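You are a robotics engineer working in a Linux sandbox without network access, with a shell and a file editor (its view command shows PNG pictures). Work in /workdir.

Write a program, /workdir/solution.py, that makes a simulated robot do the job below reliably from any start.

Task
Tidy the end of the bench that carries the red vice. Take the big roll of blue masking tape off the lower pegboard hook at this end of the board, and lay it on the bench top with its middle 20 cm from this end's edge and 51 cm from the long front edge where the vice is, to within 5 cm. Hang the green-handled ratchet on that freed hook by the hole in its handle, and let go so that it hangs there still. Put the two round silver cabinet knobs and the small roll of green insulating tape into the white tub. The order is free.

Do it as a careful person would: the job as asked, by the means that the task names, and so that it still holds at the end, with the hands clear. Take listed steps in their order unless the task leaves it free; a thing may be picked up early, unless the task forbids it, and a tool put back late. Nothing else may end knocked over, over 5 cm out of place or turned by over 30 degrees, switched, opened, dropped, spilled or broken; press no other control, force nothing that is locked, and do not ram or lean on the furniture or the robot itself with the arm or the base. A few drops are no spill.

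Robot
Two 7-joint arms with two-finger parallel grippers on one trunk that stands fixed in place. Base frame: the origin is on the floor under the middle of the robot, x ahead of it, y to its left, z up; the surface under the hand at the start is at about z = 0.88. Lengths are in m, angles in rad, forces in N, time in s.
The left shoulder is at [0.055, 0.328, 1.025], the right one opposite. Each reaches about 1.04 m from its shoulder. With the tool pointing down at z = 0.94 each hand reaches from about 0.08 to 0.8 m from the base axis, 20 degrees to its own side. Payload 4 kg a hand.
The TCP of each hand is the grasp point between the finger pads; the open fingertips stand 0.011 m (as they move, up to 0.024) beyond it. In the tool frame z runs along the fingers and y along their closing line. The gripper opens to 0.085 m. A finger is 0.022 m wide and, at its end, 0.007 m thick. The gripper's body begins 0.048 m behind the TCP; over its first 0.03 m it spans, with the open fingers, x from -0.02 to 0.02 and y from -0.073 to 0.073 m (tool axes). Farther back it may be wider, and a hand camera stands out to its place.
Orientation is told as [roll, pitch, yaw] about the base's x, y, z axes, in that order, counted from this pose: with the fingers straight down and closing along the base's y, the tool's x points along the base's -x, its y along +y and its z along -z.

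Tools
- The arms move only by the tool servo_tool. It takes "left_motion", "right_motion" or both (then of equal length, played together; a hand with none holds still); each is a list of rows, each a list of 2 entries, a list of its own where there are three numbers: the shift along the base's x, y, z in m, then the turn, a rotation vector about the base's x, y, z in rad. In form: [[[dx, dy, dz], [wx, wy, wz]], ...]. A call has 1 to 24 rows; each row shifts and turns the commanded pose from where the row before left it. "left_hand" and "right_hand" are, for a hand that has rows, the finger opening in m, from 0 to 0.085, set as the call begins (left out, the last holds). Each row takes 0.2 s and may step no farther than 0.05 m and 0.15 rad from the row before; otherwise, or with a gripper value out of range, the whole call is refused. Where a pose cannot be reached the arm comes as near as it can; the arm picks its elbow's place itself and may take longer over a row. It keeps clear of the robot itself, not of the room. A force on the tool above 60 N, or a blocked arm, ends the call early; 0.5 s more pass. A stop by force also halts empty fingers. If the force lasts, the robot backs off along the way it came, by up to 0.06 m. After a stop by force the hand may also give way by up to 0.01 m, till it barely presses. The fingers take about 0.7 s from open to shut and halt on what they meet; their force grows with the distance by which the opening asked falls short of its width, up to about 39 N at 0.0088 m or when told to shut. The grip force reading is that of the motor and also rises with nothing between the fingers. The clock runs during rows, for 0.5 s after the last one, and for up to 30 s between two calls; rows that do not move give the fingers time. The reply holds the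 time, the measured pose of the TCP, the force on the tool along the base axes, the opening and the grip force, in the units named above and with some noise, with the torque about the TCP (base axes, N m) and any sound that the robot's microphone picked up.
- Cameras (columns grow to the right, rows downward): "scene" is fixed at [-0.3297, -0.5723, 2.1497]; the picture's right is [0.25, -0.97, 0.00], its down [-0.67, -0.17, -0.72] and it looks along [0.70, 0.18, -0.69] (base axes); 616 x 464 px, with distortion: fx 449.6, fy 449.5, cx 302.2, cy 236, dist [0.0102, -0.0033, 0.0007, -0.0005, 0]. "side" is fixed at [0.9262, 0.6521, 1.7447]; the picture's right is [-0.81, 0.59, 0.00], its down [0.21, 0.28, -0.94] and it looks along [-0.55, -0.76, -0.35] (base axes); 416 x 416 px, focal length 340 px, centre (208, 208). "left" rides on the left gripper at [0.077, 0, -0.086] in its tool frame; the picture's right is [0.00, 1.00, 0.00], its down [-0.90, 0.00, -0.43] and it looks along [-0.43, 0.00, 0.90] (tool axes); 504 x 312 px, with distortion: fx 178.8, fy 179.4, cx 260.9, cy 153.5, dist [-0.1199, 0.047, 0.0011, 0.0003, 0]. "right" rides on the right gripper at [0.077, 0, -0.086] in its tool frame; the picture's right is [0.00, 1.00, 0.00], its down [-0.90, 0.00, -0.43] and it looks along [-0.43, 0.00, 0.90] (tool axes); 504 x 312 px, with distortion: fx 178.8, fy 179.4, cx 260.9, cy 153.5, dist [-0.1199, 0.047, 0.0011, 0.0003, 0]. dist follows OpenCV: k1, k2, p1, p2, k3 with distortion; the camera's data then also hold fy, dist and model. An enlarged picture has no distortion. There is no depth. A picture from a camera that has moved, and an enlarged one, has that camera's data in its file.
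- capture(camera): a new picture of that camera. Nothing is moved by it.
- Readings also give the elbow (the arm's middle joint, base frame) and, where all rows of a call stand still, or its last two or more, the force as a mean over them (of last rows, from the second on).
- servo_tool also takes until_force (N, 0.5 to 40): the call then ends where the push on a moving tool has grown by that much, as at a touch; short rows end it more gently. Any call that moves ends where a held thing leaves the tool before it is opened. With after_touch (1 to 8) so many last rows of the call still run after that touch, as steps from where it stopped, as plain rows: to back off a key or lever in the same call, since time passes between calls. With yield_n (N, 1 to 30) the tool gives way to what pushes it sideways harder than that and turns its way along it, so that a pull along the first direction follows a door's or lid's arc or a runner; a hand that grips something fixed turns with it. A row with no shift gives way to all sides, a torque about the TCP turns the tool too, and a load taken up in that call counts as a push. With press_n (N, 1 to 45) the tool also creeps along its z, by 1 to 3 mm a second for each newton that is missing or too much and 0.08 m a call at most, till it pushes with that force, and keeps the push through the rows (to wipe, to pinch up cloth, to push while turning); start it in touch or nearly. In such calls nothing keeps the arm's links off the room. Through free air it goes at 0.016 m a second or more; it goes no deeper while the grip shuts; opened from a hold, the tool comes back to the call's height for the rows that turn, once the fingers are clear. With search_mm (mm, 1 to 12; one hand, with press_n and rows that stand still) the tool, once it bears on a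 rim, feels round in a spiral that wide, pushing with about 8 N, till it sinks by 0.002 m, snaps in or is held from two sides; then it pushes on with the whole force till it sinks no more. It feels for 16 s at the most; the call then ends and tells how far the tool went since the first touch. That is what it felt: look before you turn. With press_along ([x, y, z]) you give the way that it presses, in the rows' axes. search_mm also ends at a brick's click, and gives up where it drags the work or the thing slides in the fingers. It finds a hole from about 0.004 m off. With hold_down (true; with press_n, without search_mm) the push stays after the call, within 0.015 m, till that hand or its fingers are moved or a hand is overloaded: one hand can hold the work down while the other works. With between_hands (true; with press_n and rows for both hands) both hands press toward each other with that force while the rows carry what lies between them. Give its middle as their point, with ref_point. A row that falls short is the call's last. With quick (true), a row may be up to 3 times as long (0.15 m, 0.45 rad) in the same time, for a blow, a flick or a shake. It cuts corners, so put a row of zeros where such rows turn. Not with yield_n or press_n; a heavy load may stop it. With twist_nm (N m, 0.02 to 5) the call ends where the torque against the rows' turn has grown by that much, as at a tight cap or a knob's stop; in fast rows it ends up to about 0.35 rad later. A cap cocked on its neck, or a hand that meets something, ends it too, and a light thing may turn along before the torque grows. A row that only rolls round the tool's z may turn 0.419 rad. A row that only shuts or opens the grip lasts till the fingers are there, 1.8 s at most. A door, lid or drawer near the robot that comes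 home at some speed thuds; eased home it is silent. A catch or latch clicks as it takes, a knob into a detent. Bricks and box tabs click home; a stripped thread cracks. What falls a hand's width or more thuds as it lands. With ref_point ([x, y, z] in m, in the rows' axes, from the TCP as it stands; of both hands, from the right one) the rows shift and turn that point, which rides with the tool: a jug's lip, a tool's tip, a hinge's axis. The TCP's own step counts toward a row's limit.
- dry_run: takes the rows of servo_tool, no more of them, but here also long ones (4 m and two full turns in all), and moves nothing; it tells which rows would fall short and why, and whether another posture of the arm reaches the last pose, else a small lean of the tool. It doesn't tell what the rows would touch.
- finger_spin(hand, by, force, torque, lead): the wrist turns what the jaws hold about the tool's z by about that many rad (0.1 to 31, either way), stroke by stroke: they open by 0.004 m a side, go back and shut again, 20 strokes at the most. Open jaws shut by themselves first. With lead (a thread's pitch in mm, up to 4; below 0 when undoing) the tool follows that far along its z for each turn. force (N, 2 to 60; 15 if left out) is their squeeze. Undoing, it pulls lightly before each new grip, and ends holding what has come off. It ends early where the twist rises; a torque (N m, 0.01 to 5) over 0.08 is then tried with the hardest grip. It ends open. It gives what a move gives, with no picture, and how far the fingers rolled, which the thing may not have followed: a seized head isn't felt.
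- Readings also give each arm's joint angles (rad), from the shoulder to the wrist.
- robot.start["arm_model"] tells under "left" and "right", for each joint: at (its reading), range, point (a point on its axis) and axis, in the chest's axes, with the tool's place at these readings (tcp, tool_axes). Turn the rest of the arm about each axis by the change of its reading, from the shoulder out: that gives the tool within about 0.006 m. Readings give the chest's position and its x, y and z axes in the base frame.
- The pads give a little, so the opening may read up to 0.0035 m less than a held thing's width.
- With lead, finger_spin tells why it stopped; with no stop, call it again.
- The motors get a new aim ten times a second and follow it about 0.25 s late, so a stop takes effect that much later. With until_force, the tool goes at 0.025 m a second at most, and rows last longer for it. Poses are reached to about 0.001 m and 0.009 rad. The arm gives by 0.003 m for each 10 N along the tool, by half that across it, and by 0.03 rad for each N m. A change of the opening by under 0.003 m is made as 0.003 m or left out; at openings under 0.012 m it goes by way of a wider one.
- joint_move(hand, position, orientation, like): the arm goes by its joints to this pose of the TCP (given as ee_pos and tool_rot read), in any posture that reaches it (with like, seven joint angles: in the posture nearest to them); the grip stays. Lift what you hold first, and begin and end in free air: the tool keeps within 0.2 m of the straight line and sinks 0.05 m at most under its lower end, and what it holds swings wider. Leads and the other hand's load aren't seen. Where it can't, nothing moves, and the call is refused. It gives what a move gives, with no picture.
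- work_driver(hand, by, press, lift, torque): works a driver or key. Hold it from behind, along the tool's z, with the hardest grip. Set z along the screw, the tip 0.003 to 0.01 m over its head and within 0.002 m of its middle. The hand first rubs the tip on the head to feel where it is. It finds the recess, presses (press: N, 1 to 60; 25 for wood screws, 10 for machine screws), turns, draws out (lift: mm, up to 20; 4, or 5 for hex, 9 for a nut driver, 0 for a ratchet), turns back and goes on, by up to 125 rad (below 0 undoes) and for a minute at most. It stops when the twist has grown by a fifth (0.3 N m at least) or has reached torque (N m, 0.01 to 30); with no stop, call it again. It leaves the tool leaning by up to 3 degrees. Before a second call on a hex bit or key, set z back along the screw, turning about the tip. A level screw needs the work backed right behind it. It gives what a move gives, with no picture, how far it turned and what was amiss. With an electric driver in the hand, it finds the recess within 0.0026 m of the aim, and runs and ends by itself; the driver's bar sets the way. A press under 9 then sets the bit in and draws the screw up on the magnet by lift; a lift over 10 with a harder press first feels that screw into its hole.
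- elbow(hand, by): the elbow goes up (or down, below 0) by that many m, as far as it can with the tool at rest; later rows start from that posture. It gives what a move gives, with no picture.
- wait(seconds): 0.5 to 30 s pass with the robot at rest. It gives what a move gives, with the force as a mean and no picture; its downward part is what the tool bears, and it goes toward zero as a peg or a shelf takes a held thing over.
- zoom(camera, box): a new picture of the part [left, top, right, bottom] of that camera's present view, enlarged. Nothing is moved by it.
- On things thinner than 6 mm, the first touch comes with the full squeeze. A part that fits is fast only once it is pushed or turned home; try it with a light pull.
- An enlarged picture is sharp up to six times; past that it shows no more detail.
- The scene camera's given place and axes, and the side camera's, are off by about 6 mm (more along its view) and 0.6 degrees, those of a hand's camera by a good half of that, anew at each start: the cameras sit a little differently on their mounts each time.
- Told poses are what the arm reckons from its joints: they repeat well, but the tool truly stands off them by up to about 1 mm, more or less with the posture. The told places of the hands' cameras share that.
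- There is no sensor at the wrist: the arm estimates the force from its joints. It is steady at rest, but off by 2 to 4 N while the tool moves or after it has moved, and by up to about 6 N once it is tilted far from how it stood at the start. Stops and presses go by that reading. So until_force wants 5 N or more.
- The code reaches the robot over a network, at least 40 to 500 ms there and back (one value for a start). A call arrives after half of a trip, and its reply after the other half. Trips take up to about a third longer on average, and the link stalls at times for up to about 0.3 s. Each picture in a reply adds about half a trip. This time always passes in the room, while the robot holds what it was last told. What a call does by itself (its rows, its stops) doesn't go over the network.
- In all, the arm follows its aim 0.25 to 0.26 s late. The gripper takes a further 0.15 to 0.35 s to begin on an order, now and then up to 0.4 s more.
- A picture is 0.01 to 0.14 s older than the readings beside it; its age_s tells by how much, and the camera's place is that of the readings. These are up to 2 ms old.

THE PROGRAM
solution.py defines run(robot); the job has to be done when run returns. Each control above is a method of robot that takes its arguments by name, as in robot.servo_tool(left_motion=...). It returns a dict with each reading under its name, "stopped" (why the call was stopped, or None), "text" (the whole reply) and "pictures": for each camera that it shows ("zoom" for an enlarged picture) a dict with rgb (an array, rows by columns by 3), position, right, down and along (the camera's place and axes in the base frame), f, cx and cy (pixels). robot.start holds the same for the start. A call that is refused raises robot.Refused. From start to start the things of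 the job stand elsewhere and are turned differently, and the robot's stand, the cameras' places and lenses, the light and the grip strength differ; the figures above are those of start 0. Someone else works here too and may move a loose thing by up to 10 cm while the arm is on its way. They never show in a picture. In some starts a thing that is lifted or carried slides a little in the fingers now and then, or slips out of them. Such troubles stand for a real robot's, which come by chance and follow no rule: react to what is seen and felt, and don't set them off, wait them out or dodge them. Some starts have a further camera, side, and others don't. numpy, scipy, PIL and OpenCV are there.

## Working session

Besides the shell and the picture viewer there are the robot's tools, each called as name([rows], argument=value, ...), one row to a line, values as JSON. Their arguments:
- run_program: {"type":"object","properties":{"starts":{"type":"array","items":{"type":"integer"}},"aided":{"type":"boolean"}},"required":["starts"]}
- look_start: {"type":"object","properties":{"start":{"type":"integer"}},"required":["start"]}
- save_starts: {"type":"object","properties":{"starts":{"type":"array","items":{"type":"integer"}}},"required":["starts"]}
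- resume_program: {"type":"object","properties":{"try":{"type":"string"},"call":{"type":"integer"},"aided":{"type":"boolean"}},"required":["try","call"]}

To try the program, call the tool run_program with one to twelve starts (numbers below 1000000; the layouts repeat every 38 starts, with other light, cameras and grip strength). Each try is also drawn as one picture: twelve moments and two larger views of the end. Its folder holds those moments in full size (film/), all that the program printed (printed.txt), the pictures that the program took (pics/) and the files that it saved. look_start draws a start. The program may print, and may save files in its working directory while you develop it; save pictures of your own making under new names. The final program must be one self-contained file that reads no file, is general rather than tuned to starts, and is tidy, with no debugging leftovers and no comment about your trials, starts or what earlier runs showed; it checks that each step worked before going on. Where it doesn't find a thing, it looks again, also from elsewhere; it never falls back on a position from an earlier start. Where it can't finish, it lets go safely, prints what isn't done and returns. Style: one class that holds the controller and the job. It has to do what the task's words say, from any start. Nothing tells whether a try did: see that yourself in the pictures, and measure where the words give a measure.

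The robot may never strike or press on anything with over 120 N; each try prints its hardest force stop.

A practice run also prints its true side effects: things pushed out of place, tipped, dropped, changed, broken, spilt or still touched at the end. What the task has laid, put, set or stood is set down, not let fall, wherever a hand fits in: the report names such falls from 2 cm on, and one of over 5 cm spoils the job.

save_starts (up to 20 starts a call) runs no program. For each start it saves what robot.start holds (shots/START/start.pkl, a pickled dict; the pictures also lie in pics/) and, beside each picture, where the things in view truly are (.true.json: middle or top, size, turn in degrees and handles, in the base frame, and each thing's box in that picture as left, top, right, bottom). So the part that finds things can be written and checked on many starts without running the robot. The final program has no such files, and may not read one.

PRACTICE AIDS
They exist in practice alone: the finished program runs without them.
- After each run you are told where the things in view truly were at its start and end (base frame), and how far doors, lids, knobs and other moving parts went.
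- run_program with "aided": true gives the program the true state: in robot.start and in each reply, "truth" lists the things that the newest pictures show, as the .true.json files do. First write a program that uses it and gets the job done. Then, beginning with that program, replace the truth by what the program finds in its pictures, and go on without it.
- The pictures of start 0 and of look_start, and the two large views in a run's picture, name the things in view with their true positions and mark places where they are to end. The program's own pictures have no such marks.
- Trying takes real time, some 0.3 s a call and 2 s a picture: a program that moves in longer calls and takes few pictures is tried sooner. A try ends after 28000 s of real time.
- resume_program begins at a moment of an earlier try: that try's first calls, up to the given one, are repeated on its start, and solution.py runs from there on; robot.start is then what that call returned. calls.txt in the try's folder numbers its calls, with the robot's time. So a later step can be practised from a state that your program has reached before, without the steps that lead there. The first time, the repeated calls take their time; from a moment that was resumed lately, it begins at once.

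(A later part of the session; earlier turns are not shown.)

```bash
cd /workdir && sed -n 900,1336p main.py
```

```text
                     for x, y in itertools.product((-0.024, -0.012, 0, 0.012, 0.024), repeat=2)]
        else:
            spots = self.tub_places(kind)
        return [(place, cost) for spot, cost in spots for place in self.turned(spot)]

    def plan_put(self, kind, hold, options, source=None, inside=False):
        return self.rank(options, hold, OPENINGS[kind][3], kind, self.obstacles(source, inside))

    def room_around(self, kind, place):
        return gaps(place[None], skin(SOLIDS[kind], 0.004), self.obstacles(place))

    def plan_pick(self, kind, place, hold):
        """The ways to take a thing. Where it lies on another thing, only the hand needs room."""
        options = [(stance, 0) for stance in ([place] if kind in SYMMETRY else self.turned(place))]
        free = self.room_around(kind, place).min() > -0.003
        return self.rank(options, hold, OPENINGS[kind][0], kind if free else None, self.obstacles(place))

    def plan_draw(self, place, spots, holds, obstacles, shift):
        """Target, gate and outside pose for shut fingers that are to draw a thing along by one of its spots."""
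        options, plans = [(turned, 0) for spot in spots for turned in self.turned(spot)], []
        for hold in holds:
            for cost, spot, way_out in self.rank(options, hold, 0, None, obstacles):
                tools = np.array([pose(stop) @ spot @ hold for stop in ((0, 0, 0), *way_out)])
                drawn = pose(shift) @ tools
                room = gaps(drawn, body(0), self.obstacles(place)).min(0)
                plans.append((cost + crowding(room).sum() + (not reachable(drawn[-1], 0.008)), tools))
        if not plans:
            raise RuntimeError('there is no room to draw the thing out')
        return min(plans, key=lambda plan: plan[0])[1]

    # ---------------------------------------------------------------- handling

    def spot(self, kind, place):
        """Looks at a thing from where the hand is; gives its pose, or None if it is not there."""
        view = self.look(place[:3, 3] + 0.015 * UP, 3 if RADIUS[kind] < 0.05 else 2)
        there, beside = self.match([view], kind, place, 0.001, 0.001)[0], self.refine([view], kind, place, 0.03)
        score, seen = beside if beside[0] > there[0] + 0.15 else there
        return seen if score > CLOSE_MATCH[kind] else None

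    def confirm(self, kind, place):
        """The exact pose of a thing that should still lie at this place."""
        seen = self.spot(kind, place)
        if seen is None or norm((seen - place)[:3, 3]) > 0.006 or norm(turn_between(place, seen)) > 0.06:
            raise RuntimeError(f'the {kind} is not where it was seen before')
        return seen

    def grasp(self, kind, hold, gate, target):
        """Moves in through the gate with open fingers and shuts them on the thing."""
        opening, least, most, _ = OPENINGS[kind]
        outside = self.aim
        if self.move(gate, target, touch=8) and norm((self.aim - target)[:3, 3]) > 0.003:
            trouble = f'the fingers touched something on their way to the {kind}'
        elif not least < self.set_fingers(0) < most:
            trouble = f'the fingers did not shut on the {kind}'
        else:
            self.held = (sort_of(kind), hold)
            return
        self.failed.append(target)
        self.set_fingers(opening)
        self.back_out(gate, outside)
        raise RuntimeError(trouble)

    def before(self, gate, end):
        """The gate as a stop on the way to the end, unless the hand has passed it."""
        return [gate] if norm((self.aim - end)[:3, 3]) > norm((gate - end)[:3, 3]) else []

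    def back_out(self, gate, outside):
        self.move(*self.before(gate, outside), outside, step=0.02)

    def pick(self, kind, place, hold, stance, way_out):
        """Takes a thing up; sets it back at once if it is felt to slide."""
        self.travel(pose(way_out[1]) @ stance @ hold, OPENINGS[kind][0])
        stance = self.confirm(kind, stance)
        gate, outside = (pose(shift) @ stance @ hold for shift in way_out)
        self.grasp(kind, hold, gate, stance @ hold)
        self.things = [thing for thing in self.things if thing[1] is not place]
        width = self.reading['right_opening']
        self.back_out(gate, outside)
        if self.reading['right_opening'] < width - 0.0015:
            self.put(stance, way_out)
            raise RuntimeError(f'the {kind} slid in the fingers')

    def draw_out(self, kind, place):
        """Draws a thing to where it lies more freely on the bench, with shut fingers pressed on its top."""
        def room(shift):
            places = np.array([pose(part * shift) @ place for part in (0.3, 0.6, 1)])
            x, y, _ = places[-1, :3, 3] - self.corner
            return min(x, -y) > 0.04, gaps(places, skin(SOLIDS[kind], 0.008), obstacles).min(1).sum()

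        obstacles, press = self.obstacles(place), pose(-0.004 * UP)
        shift = max((0.06 * turned[:3, 0] for turned in self.turned(place, 2 if kind == 'ratchet' else 24)), key=room)
        tops = [place @ pose(top) for top in TOPS[sort_of(kind)]]
        target, gate, outside = self.plan_draw(place, tops, self.holds('fingertips'), obstacles, shift)
        self.travel(outside, 0)
        self.confirm(kind, place)
        self.failed.append(target)
        self.move(gate, target, press @ target, step=0.02, touch=6)
        if norm((self.aim - target)[:3, 3]) < 0.008:
            self.move(press @ self.aim)
            self.move(pose(shift) @ self.aim, step=0.02, touch=20)
            drawn = pose((self.aim - target)[:3, 3] * (1, 1, 0))
            gate, outside = drawn @ gate, drawn @ outside
        self.back_out(gate, outside)

    def fetch(self, kind):
        """Takes a thing from the bench with the hold that leaves most room there and where it is to go.

        Tells whether that hold suits both places; if none does, it is the one that suits the first."""
        self.set_aside()
        place, options = self.the(kind), self.destinations(kind)
        holds = [pose(0.004 * UP * propped(place)) @ hold for hold in self.holds(kind)]
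        found_as = next(other for other, at in self.things if at is place)
        picks = [self.plan_pick(found_as, place, hold) for hold in holds]
        puts = [self.plan_put(kind, hold, options, place, kind in FOOTPRINTS) for hold in holds]
        here, there = (np.array([plans[0][0] if plans else np.inf for plans in both]) for both in (picks, puts))
        if np.isinf(there.min()):
            raise RuntimeError(f'there is no room for the {kind} where it is to go')
        if here.min() > 3.5 + crowding(self.room_around(found_as, place)).sum():
            self.draw_out(found_as, place)
            raise RuntimeError(f'the {kind} lay too cramped to be taken')
        direct = (here + there).min() < here.min() + there.min() + 0.8
        best = np.argmin(here + there if direct else here)
        self.pick(found_as, place, holds[best], *picks[best][0][1:])
        return direct

    def put(self, place, way_out, inside=False):
        """Sets the held thing down, on the bench or inside the tub, and notes where it then lies.

        An early touch is felt for again, as the thing may only have slid down in the fingers."""
        kind, hold = self.held
        target, floor = place @ hold, BENCH + TUB_FLOOR * inside
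        gate, outside = (pose(shift) @ target for shift in way_out)
        self.travel(outside)
        if inside:
            self.confirm('tub', self.the('tub'))
        end = pose(-0.004 * UP * (place[2, 3] < floor + 0.001)) @ target
        for touch, slack in ((6, 0.017), (9, 0.017 if inside else 0.026)):
            self.move(*self.before(gate, target), target, end, touch=touch)
            if (self.tool() @ inv(hold))[2, 3] - floor < slack:
                break
        else:
            self.failed.append(target)
            self.back_out(gate, outside)
            raise RuntimeError(f'something is in the way of the {kind}')
        self.held = None
        self.dropped.discard(kind)
        self.set_fingers(max(OPENINGS[kind][3], self.reading['right_opening'] + 0.005))
        self.back_out(gate, outside)
        if inside:
            self.in_tub.append((kind, inv(self.the('tub')) @ place))
            count = self.stowed(kind)
            self.search_tub()
            if self.stowed(kind) >= count:
                return
        elif (seen := self.spot(kind, place)) is not None:
            self.things.append((kind, seen))
            return
        raise RuntimeError(f'the {kind} is not seen where it was set down')

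    def set_aside(self):
        """Lays what the hand holds, if anything, on a free part of the bench."""
        if self.held:
            places = np.array(self.bench_places(np.arange(8) * np.pi / 4))
            keep_off = self.obstacles() + [(pose(self.corner + ROLL_GOAL), *SOLIDS['roll'])]
            room = gaps(places, skin(SOLIDS[self.held[0]], 0.02), keep_off).min(1)
            plans = self.plan_put(*self.held, zip(places, ramp(room, 0.08, 0) + abs(places[:, 0, 3] - 0.42)))
            if not plans:
                raise RuntimeError(f'there is no room to set the {self.held[0]} down')
            self.put(*plans[0][1:])

    def deliver(self, kind):
        """Takes a thing to where it belongs, into the tub or on the bench, or else to where it can be taken anew."""
        if self.holding(kind) or self.fetch(kind):
            plans = self.plan_put(*self.held, self.destinations(kind), inside=kind in FOOTPRINTS)
            if plans:
                self.put(*plans[0][1:], kind in FOOTPRINTS)
        self.set_aside()

    # ---------------------------------------------------------------- the job

    def draw_tub(self):
        """Draws the tub a few centimetres out from under the furniture, with shut fingers inside its wall."""
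        self.set_aside()
        tub, side = self.the('tub'), self.open_side()
        shift = 0.045 * side[:3, 0]
        target, gate, outside = self.plan_draw(tub, [side], self.holds('knob'), self.obstacles(inside=True), shift)
        self.travel(outside, 0)
        self.confirm('tub', tub)
        self.tub_drawn = True
        self.move(gate, target, pose(shift) @ target, step=0.02, touch=8)
        drawn = pose(max(0, (self.aim - target)[:3, 3] @ side[:3, 0] - 0.01) * side[:3, 0])
        self.back_out(drawn @ gate, drawn @ outside)
        tub[:] = drawn @ tub
        self.search_tub()

    def find_roll(self):
        """The pose of the roll on its hook."""
        middle = self.corner + ROLL_AREA
        for shifts in ROLL_LOOKOUTS:
            views = [self.look_from(tool_pose(middle + shift, TO_BOARD + 0.2, 1.67), middle, 3) for shift in shifts]
            fits = [self.match(views, 'roll', pose(middle + (0, depth, 0), (-np.pi / 2, 0, 0)), 0.025, 0.001)[0]
                    for depth in np.arange(-0.04, -0.01, 0.002)]
            score, place = max(fits, key=lambda fit: fit[0])
            if score > MATCH['roll']:
                return place
        raise RuntimeError('the roll is not found on its hook')

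    def unhook_roll(self):
        """Takes the roll by its near wall, and lifts it along the hook and over its upturned tips."""
        place = self.find_roll()
        grip = tool_pose(place[:3, 3] + (-0.047, 0.0295, -0.0055), TO_BOARD, np.radians(110))
        outside = pose((0, 0.06, 0)) @ grip
        self.travel(outside, OPENINGS['roll'][0])
        self.grasp('roll', inv(place) @ grip, pose((0, 0.03, 0)) @ grip, grip)
        self.roll_down = True
        lifts = (0, 0.004, 0.0075), (-0.002, 0.032, 0.0125), (-0.004, 0.042, 0.0365), (-0.004, 0.117, 0.0385)
        if self.move(*(pose(lift) @ grip for lift in lifts), touch=20):
            self.move(grip, touch=20)
            self.held = None
            self.set_fingers(OPENINGS['roll'][0])
            self.move(outside)
            raise RuntimeError('the roll caught on its hook')

    def roll_laid(self):
        """Whether the roll lies flat at its place, and was set down there rather than let fall."""
        return any(norm(place[:3, 3] - self.corner - ROLL_GOAL) < 0.04 and not propped(place)
                   for place in self.places('roll')) and 'roll' not in self.dropped

    def lay_roll(self):
        if not self.holding('roll') and not self.places('roll'):
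            self.set_aside()
            self.unwind()
            self.unhook_roll()
        self.deliver('roll')

    def hanging_pick(self):
        """The plan to take the ratchet for hanging, if it lies right for that and clear of the roll's place."""
        place = self.the('ratchet')
        goal = apply(inv(place), [self.corner + ROLL_GOAL + 0.01 * UP])
        clear = self.roll_laid() or min(distance(goal, solid)[0] for solid in SOLIDS['ratchet']) > 0.085
        right = clear and place[1, 0] > 0.85 and not propped(place)
        plans = self.plan_pick('ratchet', place, HANGING_HOLD) if right else []
        return plans[0][1:] if plans and plans[0][0] < 0.9 else None

    def ratchet_ready(self):
        if self.places('ratchet') and not self.holding('roll'):
            return self.hanging_pick() is not None
        return not self.holding('ratchet')

    def over_tip(self, tip, height, slope, swing, offset=(0, 0)):
        """The tool's pose that has the middle of the ratchet's hole this high over the prong's tip.

        The hole's axis rises by slope, and crosses the prong's halfway along the part that is in the hole.
        The ratchet is swung about the prong toward the robot."""
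        below = np.clip((height + 0.008) / 2, 0, 0.008)
        crossing = tip @ pose((0, height - below, 0), (0, swing, 0)) @ pose(turn=(slope - PRONG_SLOPE, 0, 0))
        crossing = crossing[:, [2, 0, 1, 3]] * (-1, -1, 1, 1)
        return crossing @ pose((*offset, below)) @ inv(HOLE) @ self.held[1]

    def stance(self, tip):
        """The slope and swing at which the arm reaches over the prong with the hole best in line with it."""
        stances = sorted(itertools.product(np.radians((62, 60, 58, 56)), np.radians(range(0, 45, 5))),
                         key=lambda stance: stance[1] - 6 * stance[0])
        return next((s for s in stances if reachable(self.over_tip(tip, 0.022, *s), -0.004)), stances[-1])

    def find_prong(self):
        """The frame of the near prong's tip, seen over the held ratchet."""
        area = pose(self.corner + PRONG_AREA, (PRONG_SLOPE, 0, 0))
        stand = self.over_tip(area, 0.01, np.radians(60), self.stance(area)[1]) @ pose((-0.05, 0, -0.055))
        stands = (pose((-back, 0, 0)) @ stand for back in np.arange(0, 0.3, 0.01))
        stand = next((nearer for nearer in stands if reachable(pose((0.05, 0, 0)) @ nearer)), stand)
        for shifts in PRONG_LOOKOUTS:
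            views = [self.look_from(pose(shift) @ stand, area[:3, 3] - 0.008 * UP, 6) for shift in shifts]
            strength, prongs = self.trace(views, area, PRONG_STROKES, (0.007, 0.007, 0.012))
            if strength > 1.3:
                return prongs @ pose((-PRONG_GAP / 2, 0, 0))
        raise RuntimeError("the hook's prongs are not found")

    def find_hole(self):
        """Notes how the ratchet sits in the fingers; gives how far its hole is from where it was."""
        hole = self.tool() @ inv(self.held[1]) @ HOLE
        view = self.look(hole[:3, 3] + 0.005 * hole[:3, 2], 6)
        strength, seen = self.trace([view], hole @ pose(turn=np.pi / 2 * UP), HANDLE_STROKES, (0.006, 0.016, 0.012))
        if strength < 1.5:
            raise RuntimeError("the ratchet's handle is not where it should be in the hand")
        pinch = (self.tool() @ pose((0, 0, 0.016)))[:3, 3]
        swivel = np.cross(unit(hole[:3, 3] - pinch), unit(seen[:3, 3] - pinch))
        seen[:3, :3] = pose(turn=swivel)[:3, :3] @ hole[:3, :3]
        self.held = ('ratchet', HOLE @ inv(seen) @ self.tool())
        return seen[:3, 3] - hole[:3, 3]

    def settle(self, target):
        """Moves to the target and takes out what the arm lacks at the ratchet's hole."""
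        self.move(target, step=0.01)
        hole = inv(self.held[1]) @ HOLE
        self.move(pose((target @ hole - self.tool() @ hole)[:3, 3]) @ self.aim)
        return self.aim @ inv(target)

    def thread(self):
        """Lowers the ratchet's hole over the near prong's tip and down to its bend."""
        tip = self.tip = self.find_prong()
        for offset in AIMS:
            self.find_hole()
            stance = self.stance(tip)
            self.move(backed(self.over_tip(tip, 0.022, *stance), 0.04))
            self.move(self.over_tip(tip, 0.02, *stance, offset), step=0.02)
            self.find_hole()
            lack = self.settle(self.over_tip(tip, 0.013, *stance, offset))
            entered, through = (lack @ self.over_tip(tip, height, *stance, offset) for height in (0.002, -0.009))
            self.move(entered, step=0.003)
            if self.find_hole() @ tip[:3, 1] < 0.003:
                self.move(through, step=0.003)
                if self.seat(*stance):
                    return
            self.move(self.over_tip(tip, 0.022, *stance), step=0.01)
        raise RuntimeError('the hole does not go over the prong')

    def centre_hole(self):
        """Feels for both ends of the hole and goes to their middle; tells whether the prong is between them."""
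        start, along, walls = self.aim, (self.tool() @ inv(self.held[1]))[:3, 0], []
        for reach in (0.012, -0.014):
            if not self.move(pose(reach * along) @ start, step=0.0015, touch=6):
                self.move(start)
                return False
            walls.append((self.aim - start)[:3, 3] @ along)
        self.move(pose(np.mean(walls) * along) @ start)
        return True

    def hole_on_tip(self):
        """Looks at the hole; gives its place in the frame of the prong's tip."""
        self.find_hole()
        return (inv(self.tip) @ self.aim @ inv(self.held[1]) @ HOLE)[:3, 3]

    def seat(self, slope, swing):
        """Lets the ratchet down till its hole sits in the prong's bend; tells whether it got there.

        The way aims a little deep: the ratchet swivels in the fingers, which keeps a light push on the hole."""
        for _ in range(3):
            if not self.centre_hole():
                break
            tip = self.tip @ pose(self.hole_on_tip() * (1, 0, 1))
            stages = (-0.013, slope, swing), (-0.016, np.radians(53), swing / 2), (-BEND - 0.002, HANGING_SLOPE, 0)
            self.move(*(self.over_tip(tip, *stage) for stage in stages), step=0.003, touch=8)
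            height = self.hole_on_tip()[1]
            if height < 0.0035 - BEND:
                return True
            self.move(self.over_tip(tip, height, slope, swing), step=0.005)
        return False

    def check_hanging(self):
        """Waits until two looks from one place show the ratchet at rest on the prong."""
        hole = self.tip @ pose((0, -BEND, 0), (HANGING_SLOPE - PRONG_SLOPE - np.pi / 2, 0, 0))
        place = hole @ pose(turn=np.pi / 2 * UP) @ inv(HOLE)
        for offset in ((-0.05, 0.25, -0.04), (-0.13, 0.24, -0.04)):
            self.travel(tool_pose(self.tip[:3, 3] + offset, TO_BOARD - 2.5 * offset[0], np.pi / 2))
            last = None
            for _ in range(4):
                self.robot.wait(seconds=2)
                view = self.look(place[:3, 3], 2)
                score, seen = self.match([view], 'ratchet', place, 0.06, 0.002, np.arange(-0.3, 0.8, 0.04))[0]
                if score < CLOSE_MATCH['ratchet'] or norm((seen @ HOLE - hole)[:3, 3]) > 0.02:
                    break
                if last is not None and norm((seen - last)[:3, 3]) < 0.003:
                    self.hung = seen
                    return
                last = seen
        raise RuntimeError('the ratchet is not seen hanging still')

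    def hang_ratchet(self):
        self.set_aside()
        if not self.places('roll'):
            raise RuntimeError('the hook is not free')
        if self.places('ratchet') or self.tip is None:
            plan = self.hanging_pick()
            if not plan:
                raise RuntimeError('the ratchet does not lie right to be taken for hanging')
            self.unwind()
            self.pick('ratchet', self.the('ratchet'), HANGING_HOLD, *plan)
            try:
                self.thread()
            except RuntimeError as trouble:
                if self.held:
                    self.move(*(pose((0, y, 0.028)) @ self.aim for y in (0.012, 0.08)), touch=20)
                if self.held or self.tip is None:
                    raise
                print(f'Trouble: {trouble}.')
            self.held = None
            self.set_fingers(0.036)
            self.move(self.aim @ pose((0.012, 0, -0.06)), self.aim @ pose((0.03, 0, -0.1)), step=0.015)
        self.check_hanging()

    def attempt(self, step):
        """Runs a step; tells what it gives, or True if it went wrong."""
        try:
            return step()
        except (RuntimeError, self.robot.Refused) as trouble:
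            print(f'Trouble: {trouble}.')
            return True

    def work(self):
        """Works on the first open goal until a fresh survey shows none, surveying anew after any trouble."""
        goals = {
            'drawing the tub clear of the grinder': (lambda: self.open_side() is None, self.draw_tub),
            'putting the green tape into the tub': (lambda: self.stowed('tape'), lambda: self.deliver('tape')),
            'putting both knobs into the tub': (lambda: self.stowed('knob') == 2, lambda: self.deliver('knob')),
            'laying the ratchet ready': (self.ratchet_ready, lambda: self.deliver('ratchet')),
            'laying the blue roll at its place': (self.roll_laid, self.lay_roll),
            'hanging the ratchet on the hook': (lambda: self.hung is not None, self.hang_ratchet)}
        tries = Counter()

        def open_goals():
            return [name for name, (done, _) in goals.items() if not done()]

        def one_round():
            self.attempt(self.set_aside)
            self.unwind()
            self.survey()
            acted = False
            while names := [name for name in open_goals() if tries[name] < TRIES]:
                name = min(names, key=lambda name: tries[name] // 3)
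                tries[name] += 1
                acted = True
                goals[name][1]()
            return acted

        for _ in range(ROUNDS):
            if not self.attempt(one_round):
                break
        for step in (self.set_aside, self.unwind):
            for _ in range(TRIES):
                if not self.attempt(step):
                    break
        print('Not done: ' + '; '.join(open_goals()) + '.' if open_goals() else 'The job is done.')


def run(robot):
    BenchJob(robot).work()
```

```bash
cd /workdir && cut -c1-220 runs/079_start9/log.txt | sed -n 28,125p; ls runs/079_start9 runs/079_start9/film; cat dev.py; cat off9.py; cat off6.py
```

```text
  mv t=109.2 (0.3003 -0.5305 1.1657) hlb [-90.0, 17.0, -0.0] err [0.2 0.8 0.5] w 0.0338 F [0.3, -0.2, -0.3] q [0.2, -0.2, 0.5, 1.6, 0.4, 1.5, -1.3] el 1.44  
  mv t=111.8 (0.4461 -0.5237 1.1644) hlb [-90.0, 18.0, 3.0] err [0.6 0.2 0.2] w 0.0338 F [-0.9, -1.0, 0.0] q [0.2, 0.2, 0.6, 1.4, 0.2, 1.5, -1.2] el 1.44  
  mv t=114.7 (0.5760 -0.5066 1.1642) hlb [-90.0, 20.0, 9.0] err [-0.4 -0.3 -0.1] w 0.0338 F [-0.2, -0.2, 0.6] q [0.2, 0.4, 0.6, 1.0, 0.0, 1.5, -1.3] el 1.41  
  mv t=117.9 (0.6153 -0.3364 1.1747) hlb [-90.0, 8.0, 9.0] err [ 0.6 -0.4 -0.3] w 0.0338 F [-0.5, -1.2, 0.2] q [0.3, 0.5, 0.5, 0.8, -0.1, 1.7, -1.5] el 1.39  
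  mv t=120.5 (0.6270 -0.1560 1.1749) hlb [-90.0, 8.0, 10.0] err [-0.1 -0.  -0.5] w 0.0338 F [-0.2, -0.1, -0.9] q [0.5, 0.7, 0.5, 0.4, -0.1, 1.9, -1.8] el 1.34  
  mv t=124.0 (0.4606 -0.3352 1.1741) hlb [-90.0, 8.0, 0.0] err [0.5 0.8 0.2] w 0.0338 F [0.2, -0.6, -0.1] q [0.5, 0.2, 0.5, 1.2, 0.0, 1.7, -1.5] el 1.43  
SCORES tub[1.1, 0.66] ratchet[0.91, 0.44] roll[0.0, 0.0] tape[0.8, 0.14] knob[0.94, 0.86, 0.48]
SURVEY corner (0.1990 -0.1110 0.8800) tub(0.4832 -0.4058 0.8800) yaw -68.4 ratchet(0.3901 -0.5470 0.8800) yaw -1.0 tape(0.3530 -0.5730 0.8800) yaw -158.5 knob(0.4501 -0.2854 0.8800) yaw -158.5 knob(0.5319 -0.5966 0.8800)
PRINT mode 2 [([0.353, -0.573, 0.88], 'tilt 0')] ['tub', 'ratchet', 'tape', 'knob', 'knob'] true [ 0.354 -0.571  0.903]
STEP pick tape t 124.0
  mv t=168.3 (0.3500 -0.5949 1.0092) hlb [-9.0, 0.0, -0.0] err [ 0.2 -0.1  0.3] w 0.03 F [0.3, 1.0, 0.7] q [-0.5, 0.2, 0.3, 1.7, -0.1, 1.2, 0.7] el 1.43  
SPOT tape view 21 score 0.68 (0.3500 -0.5726 0.8800) yaw -8.5 shift [-3.   0.4]
  mv t=173.5 (0.3493 -0.5946 0.9099) hlb [-9.0, 0.0, -0.0] err [0.5 0.  1. ] w 0.03 F [0.3, -0.8, 2.6] q [-0.5, 0.4, 0.3, 1.9, -0.1, 0.9, 0.7] el 1.42  
  mv t=174.9 (0.3496 -0.5950 0.9107) hlb [-8.0, 0.0, 0.0] err [ 0.8 -0.4  1.8] w 0.0217 F [-0.4, -0.6, 3.4] q [-0.5, 0.4, 0.3, 1.9, -0.1, 0.9, 0.7] el 1.42  
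  mv t=176.9 (0.3491 -0.5946 1.0093) hlb [-8.0, -0.0, -0.0] err [0.3 0.  0.4] w 0.0163 F [0.3, -0.1, -0.9] q [-0.5, 0.2, 0.3, 1.7, -0.1, 1.2, 0.7] el 1.43  
STEP put  t 176.9
  mv t=178.2 (0.3491 -0.5946 1.0097) hlb [-8.0, -0.0, -0.0] err [0.3 0.  0.8] w 0.0163 F [0.4, -0.2, -0.5] q [-0.5, 0.2, 0.3, 1.7, -0.1, 1.2, 0.7] el 1.43  
  mv t=182.7 (0.3498 -0.5942 0.9278) hlb [-8.0, 0.0, -0.0] err [ 1.   0.4 22.9] w 0.0163 F [-0.1, -0.2, 1.5] q [-0.5, 0.3, 0.3, 1.9, -0.1, 0.9, 0.7] el 1.42 stopped in row 4 (right hand): the force on the tool changed by
  mv t=184.0 (0.3497 -0.5947 0.9276) hlb [-8.0, 0.0, 0.0] err [ 0.9 -0.1 22.7] w 0.0163 F [-0.6, -0.4, -0.2] q [-0.5, 0.3, 0.3, 1.9, -0.1, 0.9, 0.7] el 1.42 stopped in row 1 (right hand): the force on the tool changed by
  mv t=185.3 (0.3498 -0.5947 0.9274) hlb [-9.0, 0.0, 0.0] err [ 0.1  0.  -0.2] w 0.0262 F [-0.4, 0.0, 0.2] q [-0.5, 0.3, 0.3, 1.9, -0.1, 0.9, 0.7] el 1.42  
  mv t=187.1 (0.3483 -0.5942 1.0085) hlb [-9.0, -0.0, -0.0] err [-0.5  0.4 -0.4] w 0.0262 F [0.0, 0.1, -0.8] q [-0.5, 0.2, 0.3, 1.7, -0.1, 1.2, 0.7] el 1.43  
SPOT tape view 22 score 0.69 (0.3494 -0.5765 0.8800) yaw -8.5 shift [-2.6 -3.7]
PRINT   trouble the tape slid in the fingers
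  mv t=190.9 (0.4199 -0.3796 1.1588) hlb [-90.0, 0.0, -0.0] err [-0.1  0.4 -1.2] w 0.0262 F [-0.2, -1.1, 0.3] q [0.0, 0.1, 0.2, 1.4, -0.0, 1.7, -1.4] el 1.44  
  mv t=197.7 (0.4244 -0.4541 1.1742) hlb [57.0, 8.0, 0.0] err [-0.9 -0.3  0.3] w 0.0262 F [-0.3, 0.6, 0.3] q [-0.5, 0.2, -0.1, 1.3, -0.1, 1.7, 1.4] el 1.44  
  mv t=203.1 (0.4581 -0.1550 1.1738) hlb [-90.0, 8.0, 0.0] err [-2.   1.  -0.1] w 0.0262 F [0.4, -1.1, 0.0] q [0.5, 0.4, -0.0, 1.0, 0.1, 1.8, -2.0] el 1.42  
  mv t=205.5 (0.2984 -0.1556 1.1738) hlb [-90.0, 8.0, 0.0] err [-1.7  0.4 -0.1] w 0.0262 F [0.9, -0.4, 0.6] q [0.6, 0.0, -0.1, 1.4, 0.1, 1.8, -2.3] el 1.45  
  mv t=208.1 (0.2982 -0.3359 1.1741) hlb [-90.0, 8.0, 0.0] err [-1.9  0.1  0.2] w 0.0262 F [-0.1, 0.5, -0.1] q [0.4, -0.2, 0.2, 1.6, 0.2, 1.7, -1.8] el 1.44  
  mv t=210.7 (0.2980 -0.5317 1.1654) hlb [-90.0, 17.0, 0.0] err [-2.1 -0.4  0.2] w 0.0262 F [-0.4, 0.0, 0.8] q [0.2, -0.2, 0.6, 1.6, 0.4, 1.5, -1.3] el 1.44  
  mv t=213.9 (0.4432 -0.5245 1.1639) hlb [-90.0, 18.0, 3.0] err [-2.3 -0.6 -0.3] w 0.0262 F [-0.3, -0.7, -0.2] q [0.2, 0.2, 0.6, 1.4, 0.2, 1.5, -1.2] el 1.44  
  mv t=216.2 (0.5740 -0.5063 1.1645) hlb [-90.0, 20.0, 9.0] err [-2.4  0.   0.2] w 0.0262 F [-0.5, -1.9, -0.2] q [0.2, 0.4, 0.6, 1.1, 0.1, 1.5, -1.3] el 1.41  
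  mv t=219.3 (0.6128 -0.3360 1.1749) hlb [-90.0, 8.0, 9.0] err [-1.9 -0.  -0.1] w 0.0262 F [-0.9, -0.8, 0.0] q [0.3, 0.5, 0.5, 0.8, -0.1, 1.7, -1.5] el 1.39  
  mv t=222.7 (0.6252 -0.1565 1.1755) hlb [-90.0, 8.0, 10.0] err [-1.9 -0.5  0.1] w 0.0262 F [-0.8, -0.2, 0.5] q [0.5, 0.7, 0.5, 0.5, -0.1, 1.9, -1.8] el 1.35  
  mv t=226.3 (0.4590 -0.3359 1.1744) hlb [-90.0, 8.0, 0.0] err [-1.1  0.1  0.5] w 0.0262 F [-0.6, -0.8, 0.4] q [0.5, 0.2, 0.5, 1.2, 0.0, 1.7, -1.5] el 1.43  
SCORES tub[1.1, 0.66] ratchet[0.93, 0.44] roll[0.0, 0.0] tape[0.83, 0.15] knob[0.95, 0.86, 0.49]
SURVEY corner (0.1990 -0.1110 0.8800) tub(0.4832 -0.4058 0.8800) yaw -68.3 ratchet(0.3901 -0.5470 0.8800) yaw -0.9 tape(0.3517 -0.5764 0.8800) yaw -158.4 knob(0.4501 -0.2854 0.8800) yaw -158.4 knob(0.5319 -0.5966 0.8800)
STEP pick tape t 226.3
  mv t=260.4 (0.3470 -0.5984 1.0091) hlb [-8.0, 0.0, 0.0] err [-1.5 -0.2  0.2] w 0.0304 F [-0.3, 0.4, -0.1] q [-0.6, 0.2, 0.3, 1.7, -0.1, 1.2, 0.7] el 1.43  
SPOT tape view 33 score 0.69 (0.3497 -0.5761 0.8800) yaw -8.4 shift [-2.   0.3]
  mv t=265.7 (0.3464 -0.5979 0.9096) hlb [-9.0, 0.0, 0.0] err [-1.1  0.2  0.7] w 0.0304 F [-0.3, -1.4, 1.4] q [-0.6, 0.4, 0.2, 1.9, -0.1, 0.9, 0.7] el 1.42  
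  mv t=267.1 (0.3468 -0.5997 0.9128) hlb [-9.0, 0.0, 0.0] err [-0.7 -1.6  3.9] w 0.0205 F [-0.5, -2.1, 5.3] q [-0.6, 0.4, 0.2, 1.9, -0.1, 0.9, 0.7] el 1.42  
  mv t=269.1 (0.3464 -0.5981 1.0100) hlb [-8.0, -0.0, 0.0] err [-1.1 -0.   1.1] w 0.0167 F [-0.6, 0.1, -0.9] q [-0.6, 0.2, 0.3, 1.7, -0.1, 1.2, 0.7] el 1.43  
STEP put  t 269.1
  mv t=270.5 (0.3464 -0.5982 1.0095) hlb [-8.0, -0.0, 0.0] err [-1.1 -0.1  0.6] w 0.0167 F [-0.7, 0.1, -0.8] q [-0.6, 0.2, 0.3, 1.7, -0.1, 1.2, 0.7] el 1.43  
  mv t=274.9 (0.3460 -0.5987 0.9271) hlb [-9.0, -0.0, 0.0] err [-1.5 -0.6 22.2] w 0.0167 F [-0.7, -0.8, 1.2] q [-0.6, 0.3, 0.2, 1.9, -0.1, 0.9, 0.7] el 1.42 stopped in row 4 (right hand): the force on the tool changed by
  mv t=276.2 (0.3461 -0.5988 0.9271) hlb [-8.0, 0.0, 0.0] err [-1.4 -0.7 22.2] w 0.0167 F [-0.5, -0.6, 1.7] q [-0.6, 0.3, 0.2, 1.9, -0.1, 0.9, 0.7] el 1.42 stopped in row 1 (right hand): the force on the tool changed by 
  mv t=277.5 (0.3460 -0.5988 0.9269) hlb [-8.0, 0.0, 0.0] err [-0.1  0.  -0.2] w 0.0255 F [-0.3, -0.6, 0.8] q [-0.6, 0.3, 0.2, 1.9, -0.1, 0.9, 0.7] el 1.42  
  mv t=279.3 (0.3477 -0.5973 1.0086) hlb [-8.0, -0.0, -0.0] err [ 0.2  0.8 -0.3] w 0.0255 F [0.0, -0.5, -0.4] q [-0.5, 0.2, 0.3, 1.7, -0.1, 1.2, 0.7] el 1.43  
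SPOT tape view 34 score 0.71 (0.3460 -0.5807 0.8800) yaw -8.4 shift [-4.7 -4.4]
PRINT   trouble the tape slid in the fingers
  mv t=283.1 (0.4204 -0.3797 1.1595) hlb [-90.0, 0.0, -1.0] err [ 0.4  0.3 -0.5] w 0.0255 F [-1.2, -1.0, 0.1] q [-0.0, 0.1, 0.2, 1.4, -0.0, 1.7, -1.4] el 1.44  
  mv t=289.8 (0.4258 -0.4538 1.1734) hlb [57.0, 8.0, 0.0] err [ 0.5  0.  -0.5] w 0.0255 F [-0.3, 1.5, 0.7] q [-0.5, 0.2, -0.1, 1.3, -0.1, 1.7, 1.4] el 1.44  
  mv t=295.2 (0.4606 -0.1556 1.1739) hlb [-90.0, 8.0, -0.0] err [0.5 0.4 0. ] w 0.0255 F [-1.1, -1.7, 1.1] q [0.5, 0.4, -0.1, 1.0, 0.1, 1.8, -2.1] el 1.42  
  mv t=297.6 (0.2996 -0.1556 1.1743) hlb [-90.0, 8.0, 0.0] err [-0.5  0.4  0.4] w 0.0255 F [0.0, 0.3, 0.7] q [0.6, 0.0, -0.1, 1.4, 0.1, 1.8, -2.3] el 1.45  
  mv t=300.2 (0.3001 -0.3363 1.1739) hlb [-90.0, 8.0, 0.0] err [ 0.  -0.3  0. ] w 0.0255 F [-0.4, 0.5, -0.4] q [0.3, -0.2, 0.2, 1.6, 0.2, 1.7, -1.7] el 1.44  
  mv t=302.8 (0.3000 -0.5311 1.1655) hlb [-90.0, 16.0, 0.0] err [-0.1  0.2  0.3] w 0.0255 F [0.1, 0.0, 1.0] q [0.1, -0.1, 0.5, 1.6, 0.3, 1.5, -1.2] el 1.44  
  mv t=305.2 (0.4465 -0.5243 1.1646) hlb [-90.0, 18.0, 3.0] err [ 1.  -0.4  0.4] w 0.0255 F [-1.4, -0.2, 0.0] q [0.1, 0.2, 0.5, 1.4, 0.2, 1.5, -1.2] el 1.44  
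  mv t=307.4 (0.5773 -0.5064 1.1642) hlb [-90.0, 19.0, 9.0] err [ 0.9 -0.1 -0.1] w 0.0255 F [-0.5, -0.3, 0.2] q [0.1, 0.4, 0.5, 1.0, 0.1, 1.5, -1.3] el 1.41  
  mv t=309.9 (0.6151 -0.3357 1.1751) hlb [-90.0, 8.0, 9.0] err [0.4 0.3 0.1] w 0.0255 F [-0.7, -0.7, 0.8] q [0.3, 0.5, 0.4, 0.8, -0.1, 1.7, -1.5] el 1.39  
  mv t=312.7 (0.6271 -0.1554 1.1753) hlb [-90.0, 8.0, 10.0] err [ 0.   0.6 -0.1] w 0.0255 F [0.0, -0.1, 0.0] q [0.5, 0.7, 0.4, 0.5, -0.1, 1.9, -1.8] el 1.35  
  mv t=315.5 (0.4608 -0.3360 1.1732) hlb [-90.0, 8.0, -0.0] err [ 0.7 -0.  -0.7] w 0.0255 F [0.2, 0.4, 0.6] q [0.4, 0.2, 0.5, 1.2, 0.0, 1.7, -1.5] el 1.43  
SCORES tub[1.1, 0.66] ratchet[0.96, 0.45] roll[0.0, 0.0] tape[0.83, 0.16] knob[0.95, 0.86, 0.48]
SURVEY corner (0.1990 -0.1110 0.8800) tub(0.4845 -0.4064 0.8800) yaw -68.2 ratchet(0.3891 -0.5470 0.8800) yaw -0.9 tape(0.3481 -0.5814 0.8800) yaw -158.3 knob(0.4501 -0.2854 0.8800) yaw -158.3 knob(0.5319 -0.5966 0.8800)
STEP pick tape t 315.5
  mv t=349.9 (0.3449 -0.6036 1.0093) hlb [-8.0, -0.0, 0.0] err [ 0.  -0.5  0.4] w 0.0296 F [-0.2, 0.9, -0.2] q [-0.6, 0.2, 0.3, 1.7, -0.1, 1.2, 0.7] el 1.43  
SPOT tape view 45 score 0.70 (0.3461 -0.5811 0.8800) yaw -8.3 shift [-2.   0.3]
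  mv t=355.2 (0.3447 -0.6033 0.9093) hlb [-9.0, -0.0, 0.0] err [ 0.8 -0.3  0.4] w 0.0296 F [-1.0, 0.2, 3.0] q [-0.6, 0.4, 0.3, 1.9, -0.1, 0.9, 0.7] el 1.42  
  mv t=356.6 (0.3452 -0.6043 0.9123) hlb [-9.0, 0.0, 0.0] err [ 1.3 -1.3  3.4] w 0.0201 F [-1.1, -1.7, 6.5] q [-0.6, 0.4, 0.3, 1.9, -0.1, 0.9, 0.7] el 1.42  
  mv t=358.6 (0.3445 -0.6031 1.0099) hlb [-8.0, -0.0, 0.0] err [ 0.6 -0.1  1. ] w 0.0167 F [-0.3, 0.4, -1.8] q [-0.6, 0.2, 0.3, 1.7, -0.1, 1.2, 0.7] el 1.43  
STEP put  t 358.6
  mv t=359.9 (0.3445 -0.6032 1.0095) hlb [-8.0, -0.0, 0.0] err [ 0.6 -0.2  0.6] w 0.0167 F [-0.4, 0.4, -1.6] q [-0.6, 0.2, 0.3, 1.7, -0.1, 1.2, 0.7] el 1.43  
  mv t=364.5 (0.3447 -0.6039 0.9261) hlb [-8.0, -0.0, 0.0] err [ 0.8 -0.9 21.2] w 0.0167 F [-0.3, -0.7, 1.5] q [-0.6, 0.3, 0.3, 1.9, -0.1, 0.9, 0.7] el 1.42 stopped in row 4 (right hand): the force on the tool changed by
  mv t=365.8 (0.3447 -0.6040 0.9258) hlb [-8.0, 0.0, 0.0] err [ 0.8 -1.  20.9] w 0.0163 F [-0.4, -0.4, 0.6] q [-0.6, 0.3, 0.3, 1.9, -0.1, 0.9, 0.7] el 1.42 stopped in row 1 (right hand): the force on the tool changed by 
  mv t=367.2 (0.3451 -0.6025 0.9252) hlb [-8.0, -0.0, -0.0] err [ 0.4  1.5 -0.6] w 0.0262 F [-1.0, 0.0, 0.4] q [-0.6, 0.3, 0.3, 1.9, -0.1, 0.9, 0.7] el 1.42  
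  mv t=369.0 (0.3437 -0.6022 1.0096) hlb [-8.0, -0.0, -0.0] err [-0.2  0.8  0.7] w 0.0262 F [-0.1, 0.2, -0.7] q [-0.6, 0.2, 0.3, 1.7, -0.1, 1.2, 0.7] el 1.43  
SPOT tape view 46 score 0.72 (0.3444 -0.5859 0.8800) yaw -8.3 shift [-2.7 -4.7]
PRINT   trouble the tape slid in the fingers
  mv t=372.8 (0.4202 -0.3779 1.1590) hlb [-90.0, -0.0, -0.0] err [ 0.2  2.1 -1. ] w 0.0262 F [-1.4, -1.9, -0.6] q [0.0, 0.1, 0.2, 1.4, -0.0, 1.7, -1.4] el 1.44  
  mv t=379.4 (0.4245 -0.4537 1.1746) hlb [58.0, 8.0, 0.0] err [-0.8  0.1  0.7] w 0.0262 F [-1.3, 1.0, -0.1] q [-0.5, 0.2, -0.1, 1.3, -0.1, 1.7, 1.4] el 1.44  
  mv t=384.8 (0.4590 -0.1553 1.1738) hlb [-90.0, 8.0, 0.0] err [-1.1  0.7 -0.1] w 0.0262 F [-0.7, -1.3, -0.6] q [0.5, 0.4, -0.0, 1.0, 0.1, 1.8, -2.0] el 1.42  
  mv t=387.2 (0.2980 -0.1556 1.1745) hlb [-89.0, 8.0, 0.0] err [-2.1  0.4  0.6] w 0.0262 F [0.3, -0.1, -0.5] q [0.6, 0.0, -0.1, 1.4, 0.1, 1.8, -2.3] el 1.45  
  mv t=389.9 (0.2981 -0.3366 1.1743) hlb [-89.0, 8.0, 0.0] err [-2.  -0.6  0.4] w 0.0262 F [-0.9, -0.1, 1.1] q [0.4, -0.2, 0.2, 1.6, 0.2, 1.7, -1.7] el 1.44  
  mv t=392.5 (0.2978 -0.5320 1.1660) hlb [-89.0, 17.0, 0.0] err [-2.3 -0.7  0.8] w 0.0262 F [-0.7, 0.1, 1.1] q [0.2, -0.2, 0.6, 1.6, 0.4, 1.5, -1.2] el 1.44  
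  mv t=394.9 (0.4439 -0.5239 1.1636) hlb [-89.0, 19.0, 3.0] err [-1.6  0.  -0.6] w 0.0262 F [-0.8, -0.6, 0.0] q [0.2, 0.2, 0.6, 1.4, 0.2, 1.5, -1.2] el 1.44  
  mv t=397.8 (0.5740 -0.5068 1.1642) hlb [-90.0, 20.0, 9.0] err [-2.4 -0.5 -0.1] w 0.0262 F [0.5, 1.0, 0.8] q [0.2, 0.4, 0.6, 1.1, 0.1, 1.5, -1.3] el 1.41  
  mv t=400.2 (0.6128 -0.3352 1.1743) hlb [-89.0, 8.0, 9.0] err [-1.9  0.8 -0.7] w 0.0262 F [-0.4, -1.5, 1.1] q [0.3, 0.5, 0.5, 0.8, -0.1, 1.7, -1.5] el 1.39  
  mv t=402.8 (0.6246 -0.1556 1.1755) hlb [-90.0, 8.0, 10.0] err [-2.5  0.4  0.1] w 0.0262 F [-0.8, -0.3, 0.8] q [0.5, 0.7, 0.5, 0.5, -0.1, 1.9, -1.8] el 1.35  
  mv t=406.4 (0.4590 -0.3357 1.1735) hlb [-89.0, 8.0, 0.0] err [-1.1  0.3 -0.4] w 0.0262 F [-1.0, -0.3, 0.5] q [0.5, 0.2, 0.5, 1.2, 0.0, 1.7, -1.5] el 1.43  
SCORES tub[1.1, 0.66] ratchet[1.02, 0.59] roll[0.0, 0.0] tape[0.83, 0.16] knob[0.94, 0.87, 0.48]
SURVEY corner (0.1990 -0.1110 0.8800) tub(0.4841 -0.4054 0.8800) yaw -68.2 ratchet(0.3891 -0.5470 0.8800) yaw -0.8 tape(0.3463 -0.5856 0.8800) yaw -158.2 knob(0.4501 -0.2854 0.8800) yaw -158.2 knob(0.5319 -0.5966 0.8800)
PRINT STUCK
STEP end t 406.4
runs/079_start9:
calls.txt
dev.pkl
film
film.png
log.txt
pics
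printed.txt
solution.py

runs/079_start9/film:
00_0s.png
01_17s.png
02_28s.png
03_74s.png
04_95s.png
05_115s.png
06_139s.png
07_191s.png
08_226s.png
09_290s.png
10_350s.png
11_407s.png


# ======================= dev only =======================
import pickle, time, traceback
LOG = []; STATE = None; EXPERIMENT = None
def log(*a):
    LOG.append(' '.join(str(x) for x in a))
def f3(p): return '(' + ' '.join('%.4f' % x for x in p) + ')'
def show(T):
    return f3(T[:3, 3]) + ' yaw %.1f' % np.degrees(np.arctan2(T[1, 0], T[0, 0]))
def showt(T):
    return f3(T[:3, 3]) + ' hlb ' + str(np.degrees(tool_angles(T)).round().tolist())
class Dev(BenchJob):
    def __init__(self, robot):
        if 'right' not in robot.start.get('pictures', {}):
            robot.start['pictures'] = robot.capture(camera='right')['pictures']
        super().__init__(robot); self.views = []; self.states = []
    def follow(self, poses, opening=None, touch=None):
        try: return super().follow(poses, opening, touch)
        finally:
            r = self.reading
            log('  mv t=%.1f' % r['clock'], showt(self.tool()), 'err', ((self.tool() - poses[-1])[:3, 3] * 1000).round(1), 'w', r['right_opening'], 'F', r['right_contact_force'], 'q', np.round(r['right_joint angles'], 1).tolist(), 'el %.2f' % r['right_elbow'][2], (r['stopped'] or '')[:90], r['text'][:300] if norm((self.tool() - poses[-1])[:3, 3]) > 0.012 and not r['stopped'] else '')
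    def look(self, target, zoom):
        v = super().look(target, zoom); v['tool'] = self.tool(); v['target'] = np.array(target); self.views.append(v); return v
    def spot(self, kind, place):
        ref = self.refine; out = []
        self.refine = lambda *a: (out.append(ref(*a)), out[-1])[1]
        try: return super().spot(kind, place)
        finally:
            del self.refine; log('SPOT', kind, 'view', len(self.views) - 1, 'score %.2f' % out[0][0], show(out[0][1]), 'shift', ((out[0][1] - place)[:2, 3] * 1000).round(1))
            self.views[-1]['spot'] = (kind, place)
    def survey(self, *a):
        super().survey(*a); log('SURVEY corner', f3(self.corner), *[k + show(p) for k, p in self.things], 'tub:', [k for k, _ in self.in_tub])
    def find_things(self, views, kinds):
        ref = self.refine; out = []
        self.refine = lambda v, k, *a: (out.append((k, ref(v, k, *a))), out[-1][1])[1]
        try: return super().find_things(views, kinds)
        finally:
            del self.refine; log('SCORES', *[k + str([round(float(r[0]), 2) for kk, r in sorted(out, key=lambda o: -o[1][0]) if kk == k][:3]) for k in kinds])
    def search_tub(self):
        ref = self.match; out = []
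        self.match = lambda v, k, *a, **kw: (out.append((k, ref(v, k, *a, **kw))), out[-1][1])[1]
        try: return super().search_tub()
        finally:
            del self.match; log('TUB view', len(self.views) - 1, show(self.the('tub')), *[k + str([round(float(x[0]), 2) for x in r]) for k, r in out[-3:]], [(k, (p[:2, 3] * 1000).round().tolist()) for k, p in self.in_tub])
    def find_roll(self):
        p = super().find_roll(); log('ROLL', f3(p[:3, 3] - self.corner)); return p
    def trace(self, views, frame, strokes, span):
        sc, F = BenchJob.trace(views, frame, strokes, span); log('TRACE', 'prong' if len(views) > 1 else 'cap', 'view', len(self.views) - 1, '%.2f' % sc, f3(F[:3, 3]), 'shift', ((F - frame)[:3, 3] * 1000).round(1)); return sc, F
    def centre_hole(self):
        a = self.aim; r = super().centre_hole(); log('CAUGHT', r, ((self.aim - a)[:3, 3] @ (a @ inv(self.held[1]))[:3, 0] * 1000).round(1)); return r
    def hole_on_tip(self):
        r = super().hole_on_tip(); log('HOLE', (r * 1000).round(1)); return r
    def check_hanging(self):
        ref = self.match
        def f(*a):
            r = ref(*a); log('HANG view', len(self.views) - 1, 'score %.2f' % r[0][0], 'hole', (((r[0][1] @ HOLE)[:3, 3] - self.tip[:3, 3]) * 1000).round(1), 'swing %.0f' % np.degrees(np.arcsin(-r[0][1][0, 0]))); return r
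        self.match = f
        try: return super().check_hanging()
        finally: del self.match
    def snap(self, name):
        st = {k: v for k, v in self.__dict__.items() if k not in ('robot', 'views', 'states', 'lens', 'reading') and not callable(v)}
        self.states.append((name, self.reading['clock'], pickle.loads(pickle.dumps(st)))); log('STEP', name, 't', self.reading['clock'])
for _n in ('draw_tub', 'draw_out', 'deliver', 'unhook_roll', 'hang_ratchet', 'put', 'pick', 'thread'):
    def _w(n=_n):
        def f(self, *a):
            self.snap(n + ' ' + ' '.join(x for x in a if isinstance(x, str))); n == 'put' and a[2:] == (True,) and log('AIM', ((inv(self.the('tub')) @ a[0])[:3, 3] * 1000).round()); return getattr(BenchJob, n)(self, *a)
        return f
    setattr(Dev, _n, _w())
_print = print
def print(*a):
    _print(*a); log('PRINT', *a)
def finish(job):
    job.snap('end')
    open('log.txt', 'w').write('\n'.join(LOG) + '\n')
    pickle.dump({'views': job.views, 'states': job.states, 'mount': job.mount, 'cast': job.cast, 'corner': job.corner}, open('dev.pkl', 'wb'))
def run(robot):
    job = Dev(robot)
    if STATE: job.__dict__.update(pickle.loads(bytes.fromhex(STATE)))
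    try: (EXPERIMENT or Dev.work)(job)
    except Exception: print(traceback.format_exc()[-900:])
    finish(job)
from off6 import *
from tools import mos
def draw(v,kind,p):
    im=v['rgb'][...,::-1].copy()
    for s in SOLIDS[kind]:
        cv2.polylines(im,[cv2.convexHull(project(v,apply(p,skin([s],0.005))).astype(np.int32))],True,(0,255,255),1)
    return im
if __name__=='__main__':
  L=[]
  for s,i in ((2,40),(6,29),(8,59),(27,49)):
    j,V=load('runs/075_start%d'%s)
    for n in (10,17):
        W=V[i:i+n]; middle, span = pose(j.corner + (0.342, -0.35, 0)), (0.33, 0.34)
        rough=j.match(W,'ratchet',middle,span,0.004,np.arange(0,2*np.pi,0.1),2)
        flat=max((j.refine(W,'ratchet',p,0.006) for _,p in rough),key=lambda f:f[0])
        t=time.time(); sc,p=j.prop_up(W,'ratchet',flat)
        print(s,n,'flat %.2f'%flat[0],flat[1][:3,3].round(3),'-> %.2f'%sc,p[:3,3].round(4),'yaw %.1f pitch %.1f'%(np.degrees(np.arctan2(p[1,0],p[0,0])),np.degrees(np.arcsin(p[2,0]))),'%.1fs'%(time.time()-t))
        for B in (W,blank_out(W,solids_of([('ratchet',p)]))):
            r=j.refine(B,'roll',j.match(B,'roll',middle,span,0.004)[0][1],0.006); print('     roll %.2f'%r[0],r[1][:3,3].round(3))
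    L+=[draw(V[i+k],'ratchet',p) for k in (14,15,17)]
  cv2.imwrite('tmp.png',mos(L,3))
import pickle,sys,time
from main import *
class R: start=None
def load(run,nth=0):
    d=pickle.load(open(run+'/dev.pkl','rb')); j=BenchJob.__new__(BenchJob); j.mount,j.cast,j.corner=d['mount'],d['cast'],d['corner']
    V=d['views']; i=max(k for k,v in enumerate(V) if v['f']>1000 or v['target'][2]>1.2 and k<45) if 0 else None
    return j,V
if __name__=='__main__':
    for s in (2,6,8,27):
        j,V=load('runs/075_start%d'%s)
        idx=[k for k,v in enumerate(V) if np.allclose(v['target'],(0.46,-0.40,0.88)) and k+9<len(V) and np.allclose(V[k+9]['target'],(0.46,-0.40,0.88))]
        print(s,len(V),idx)
```

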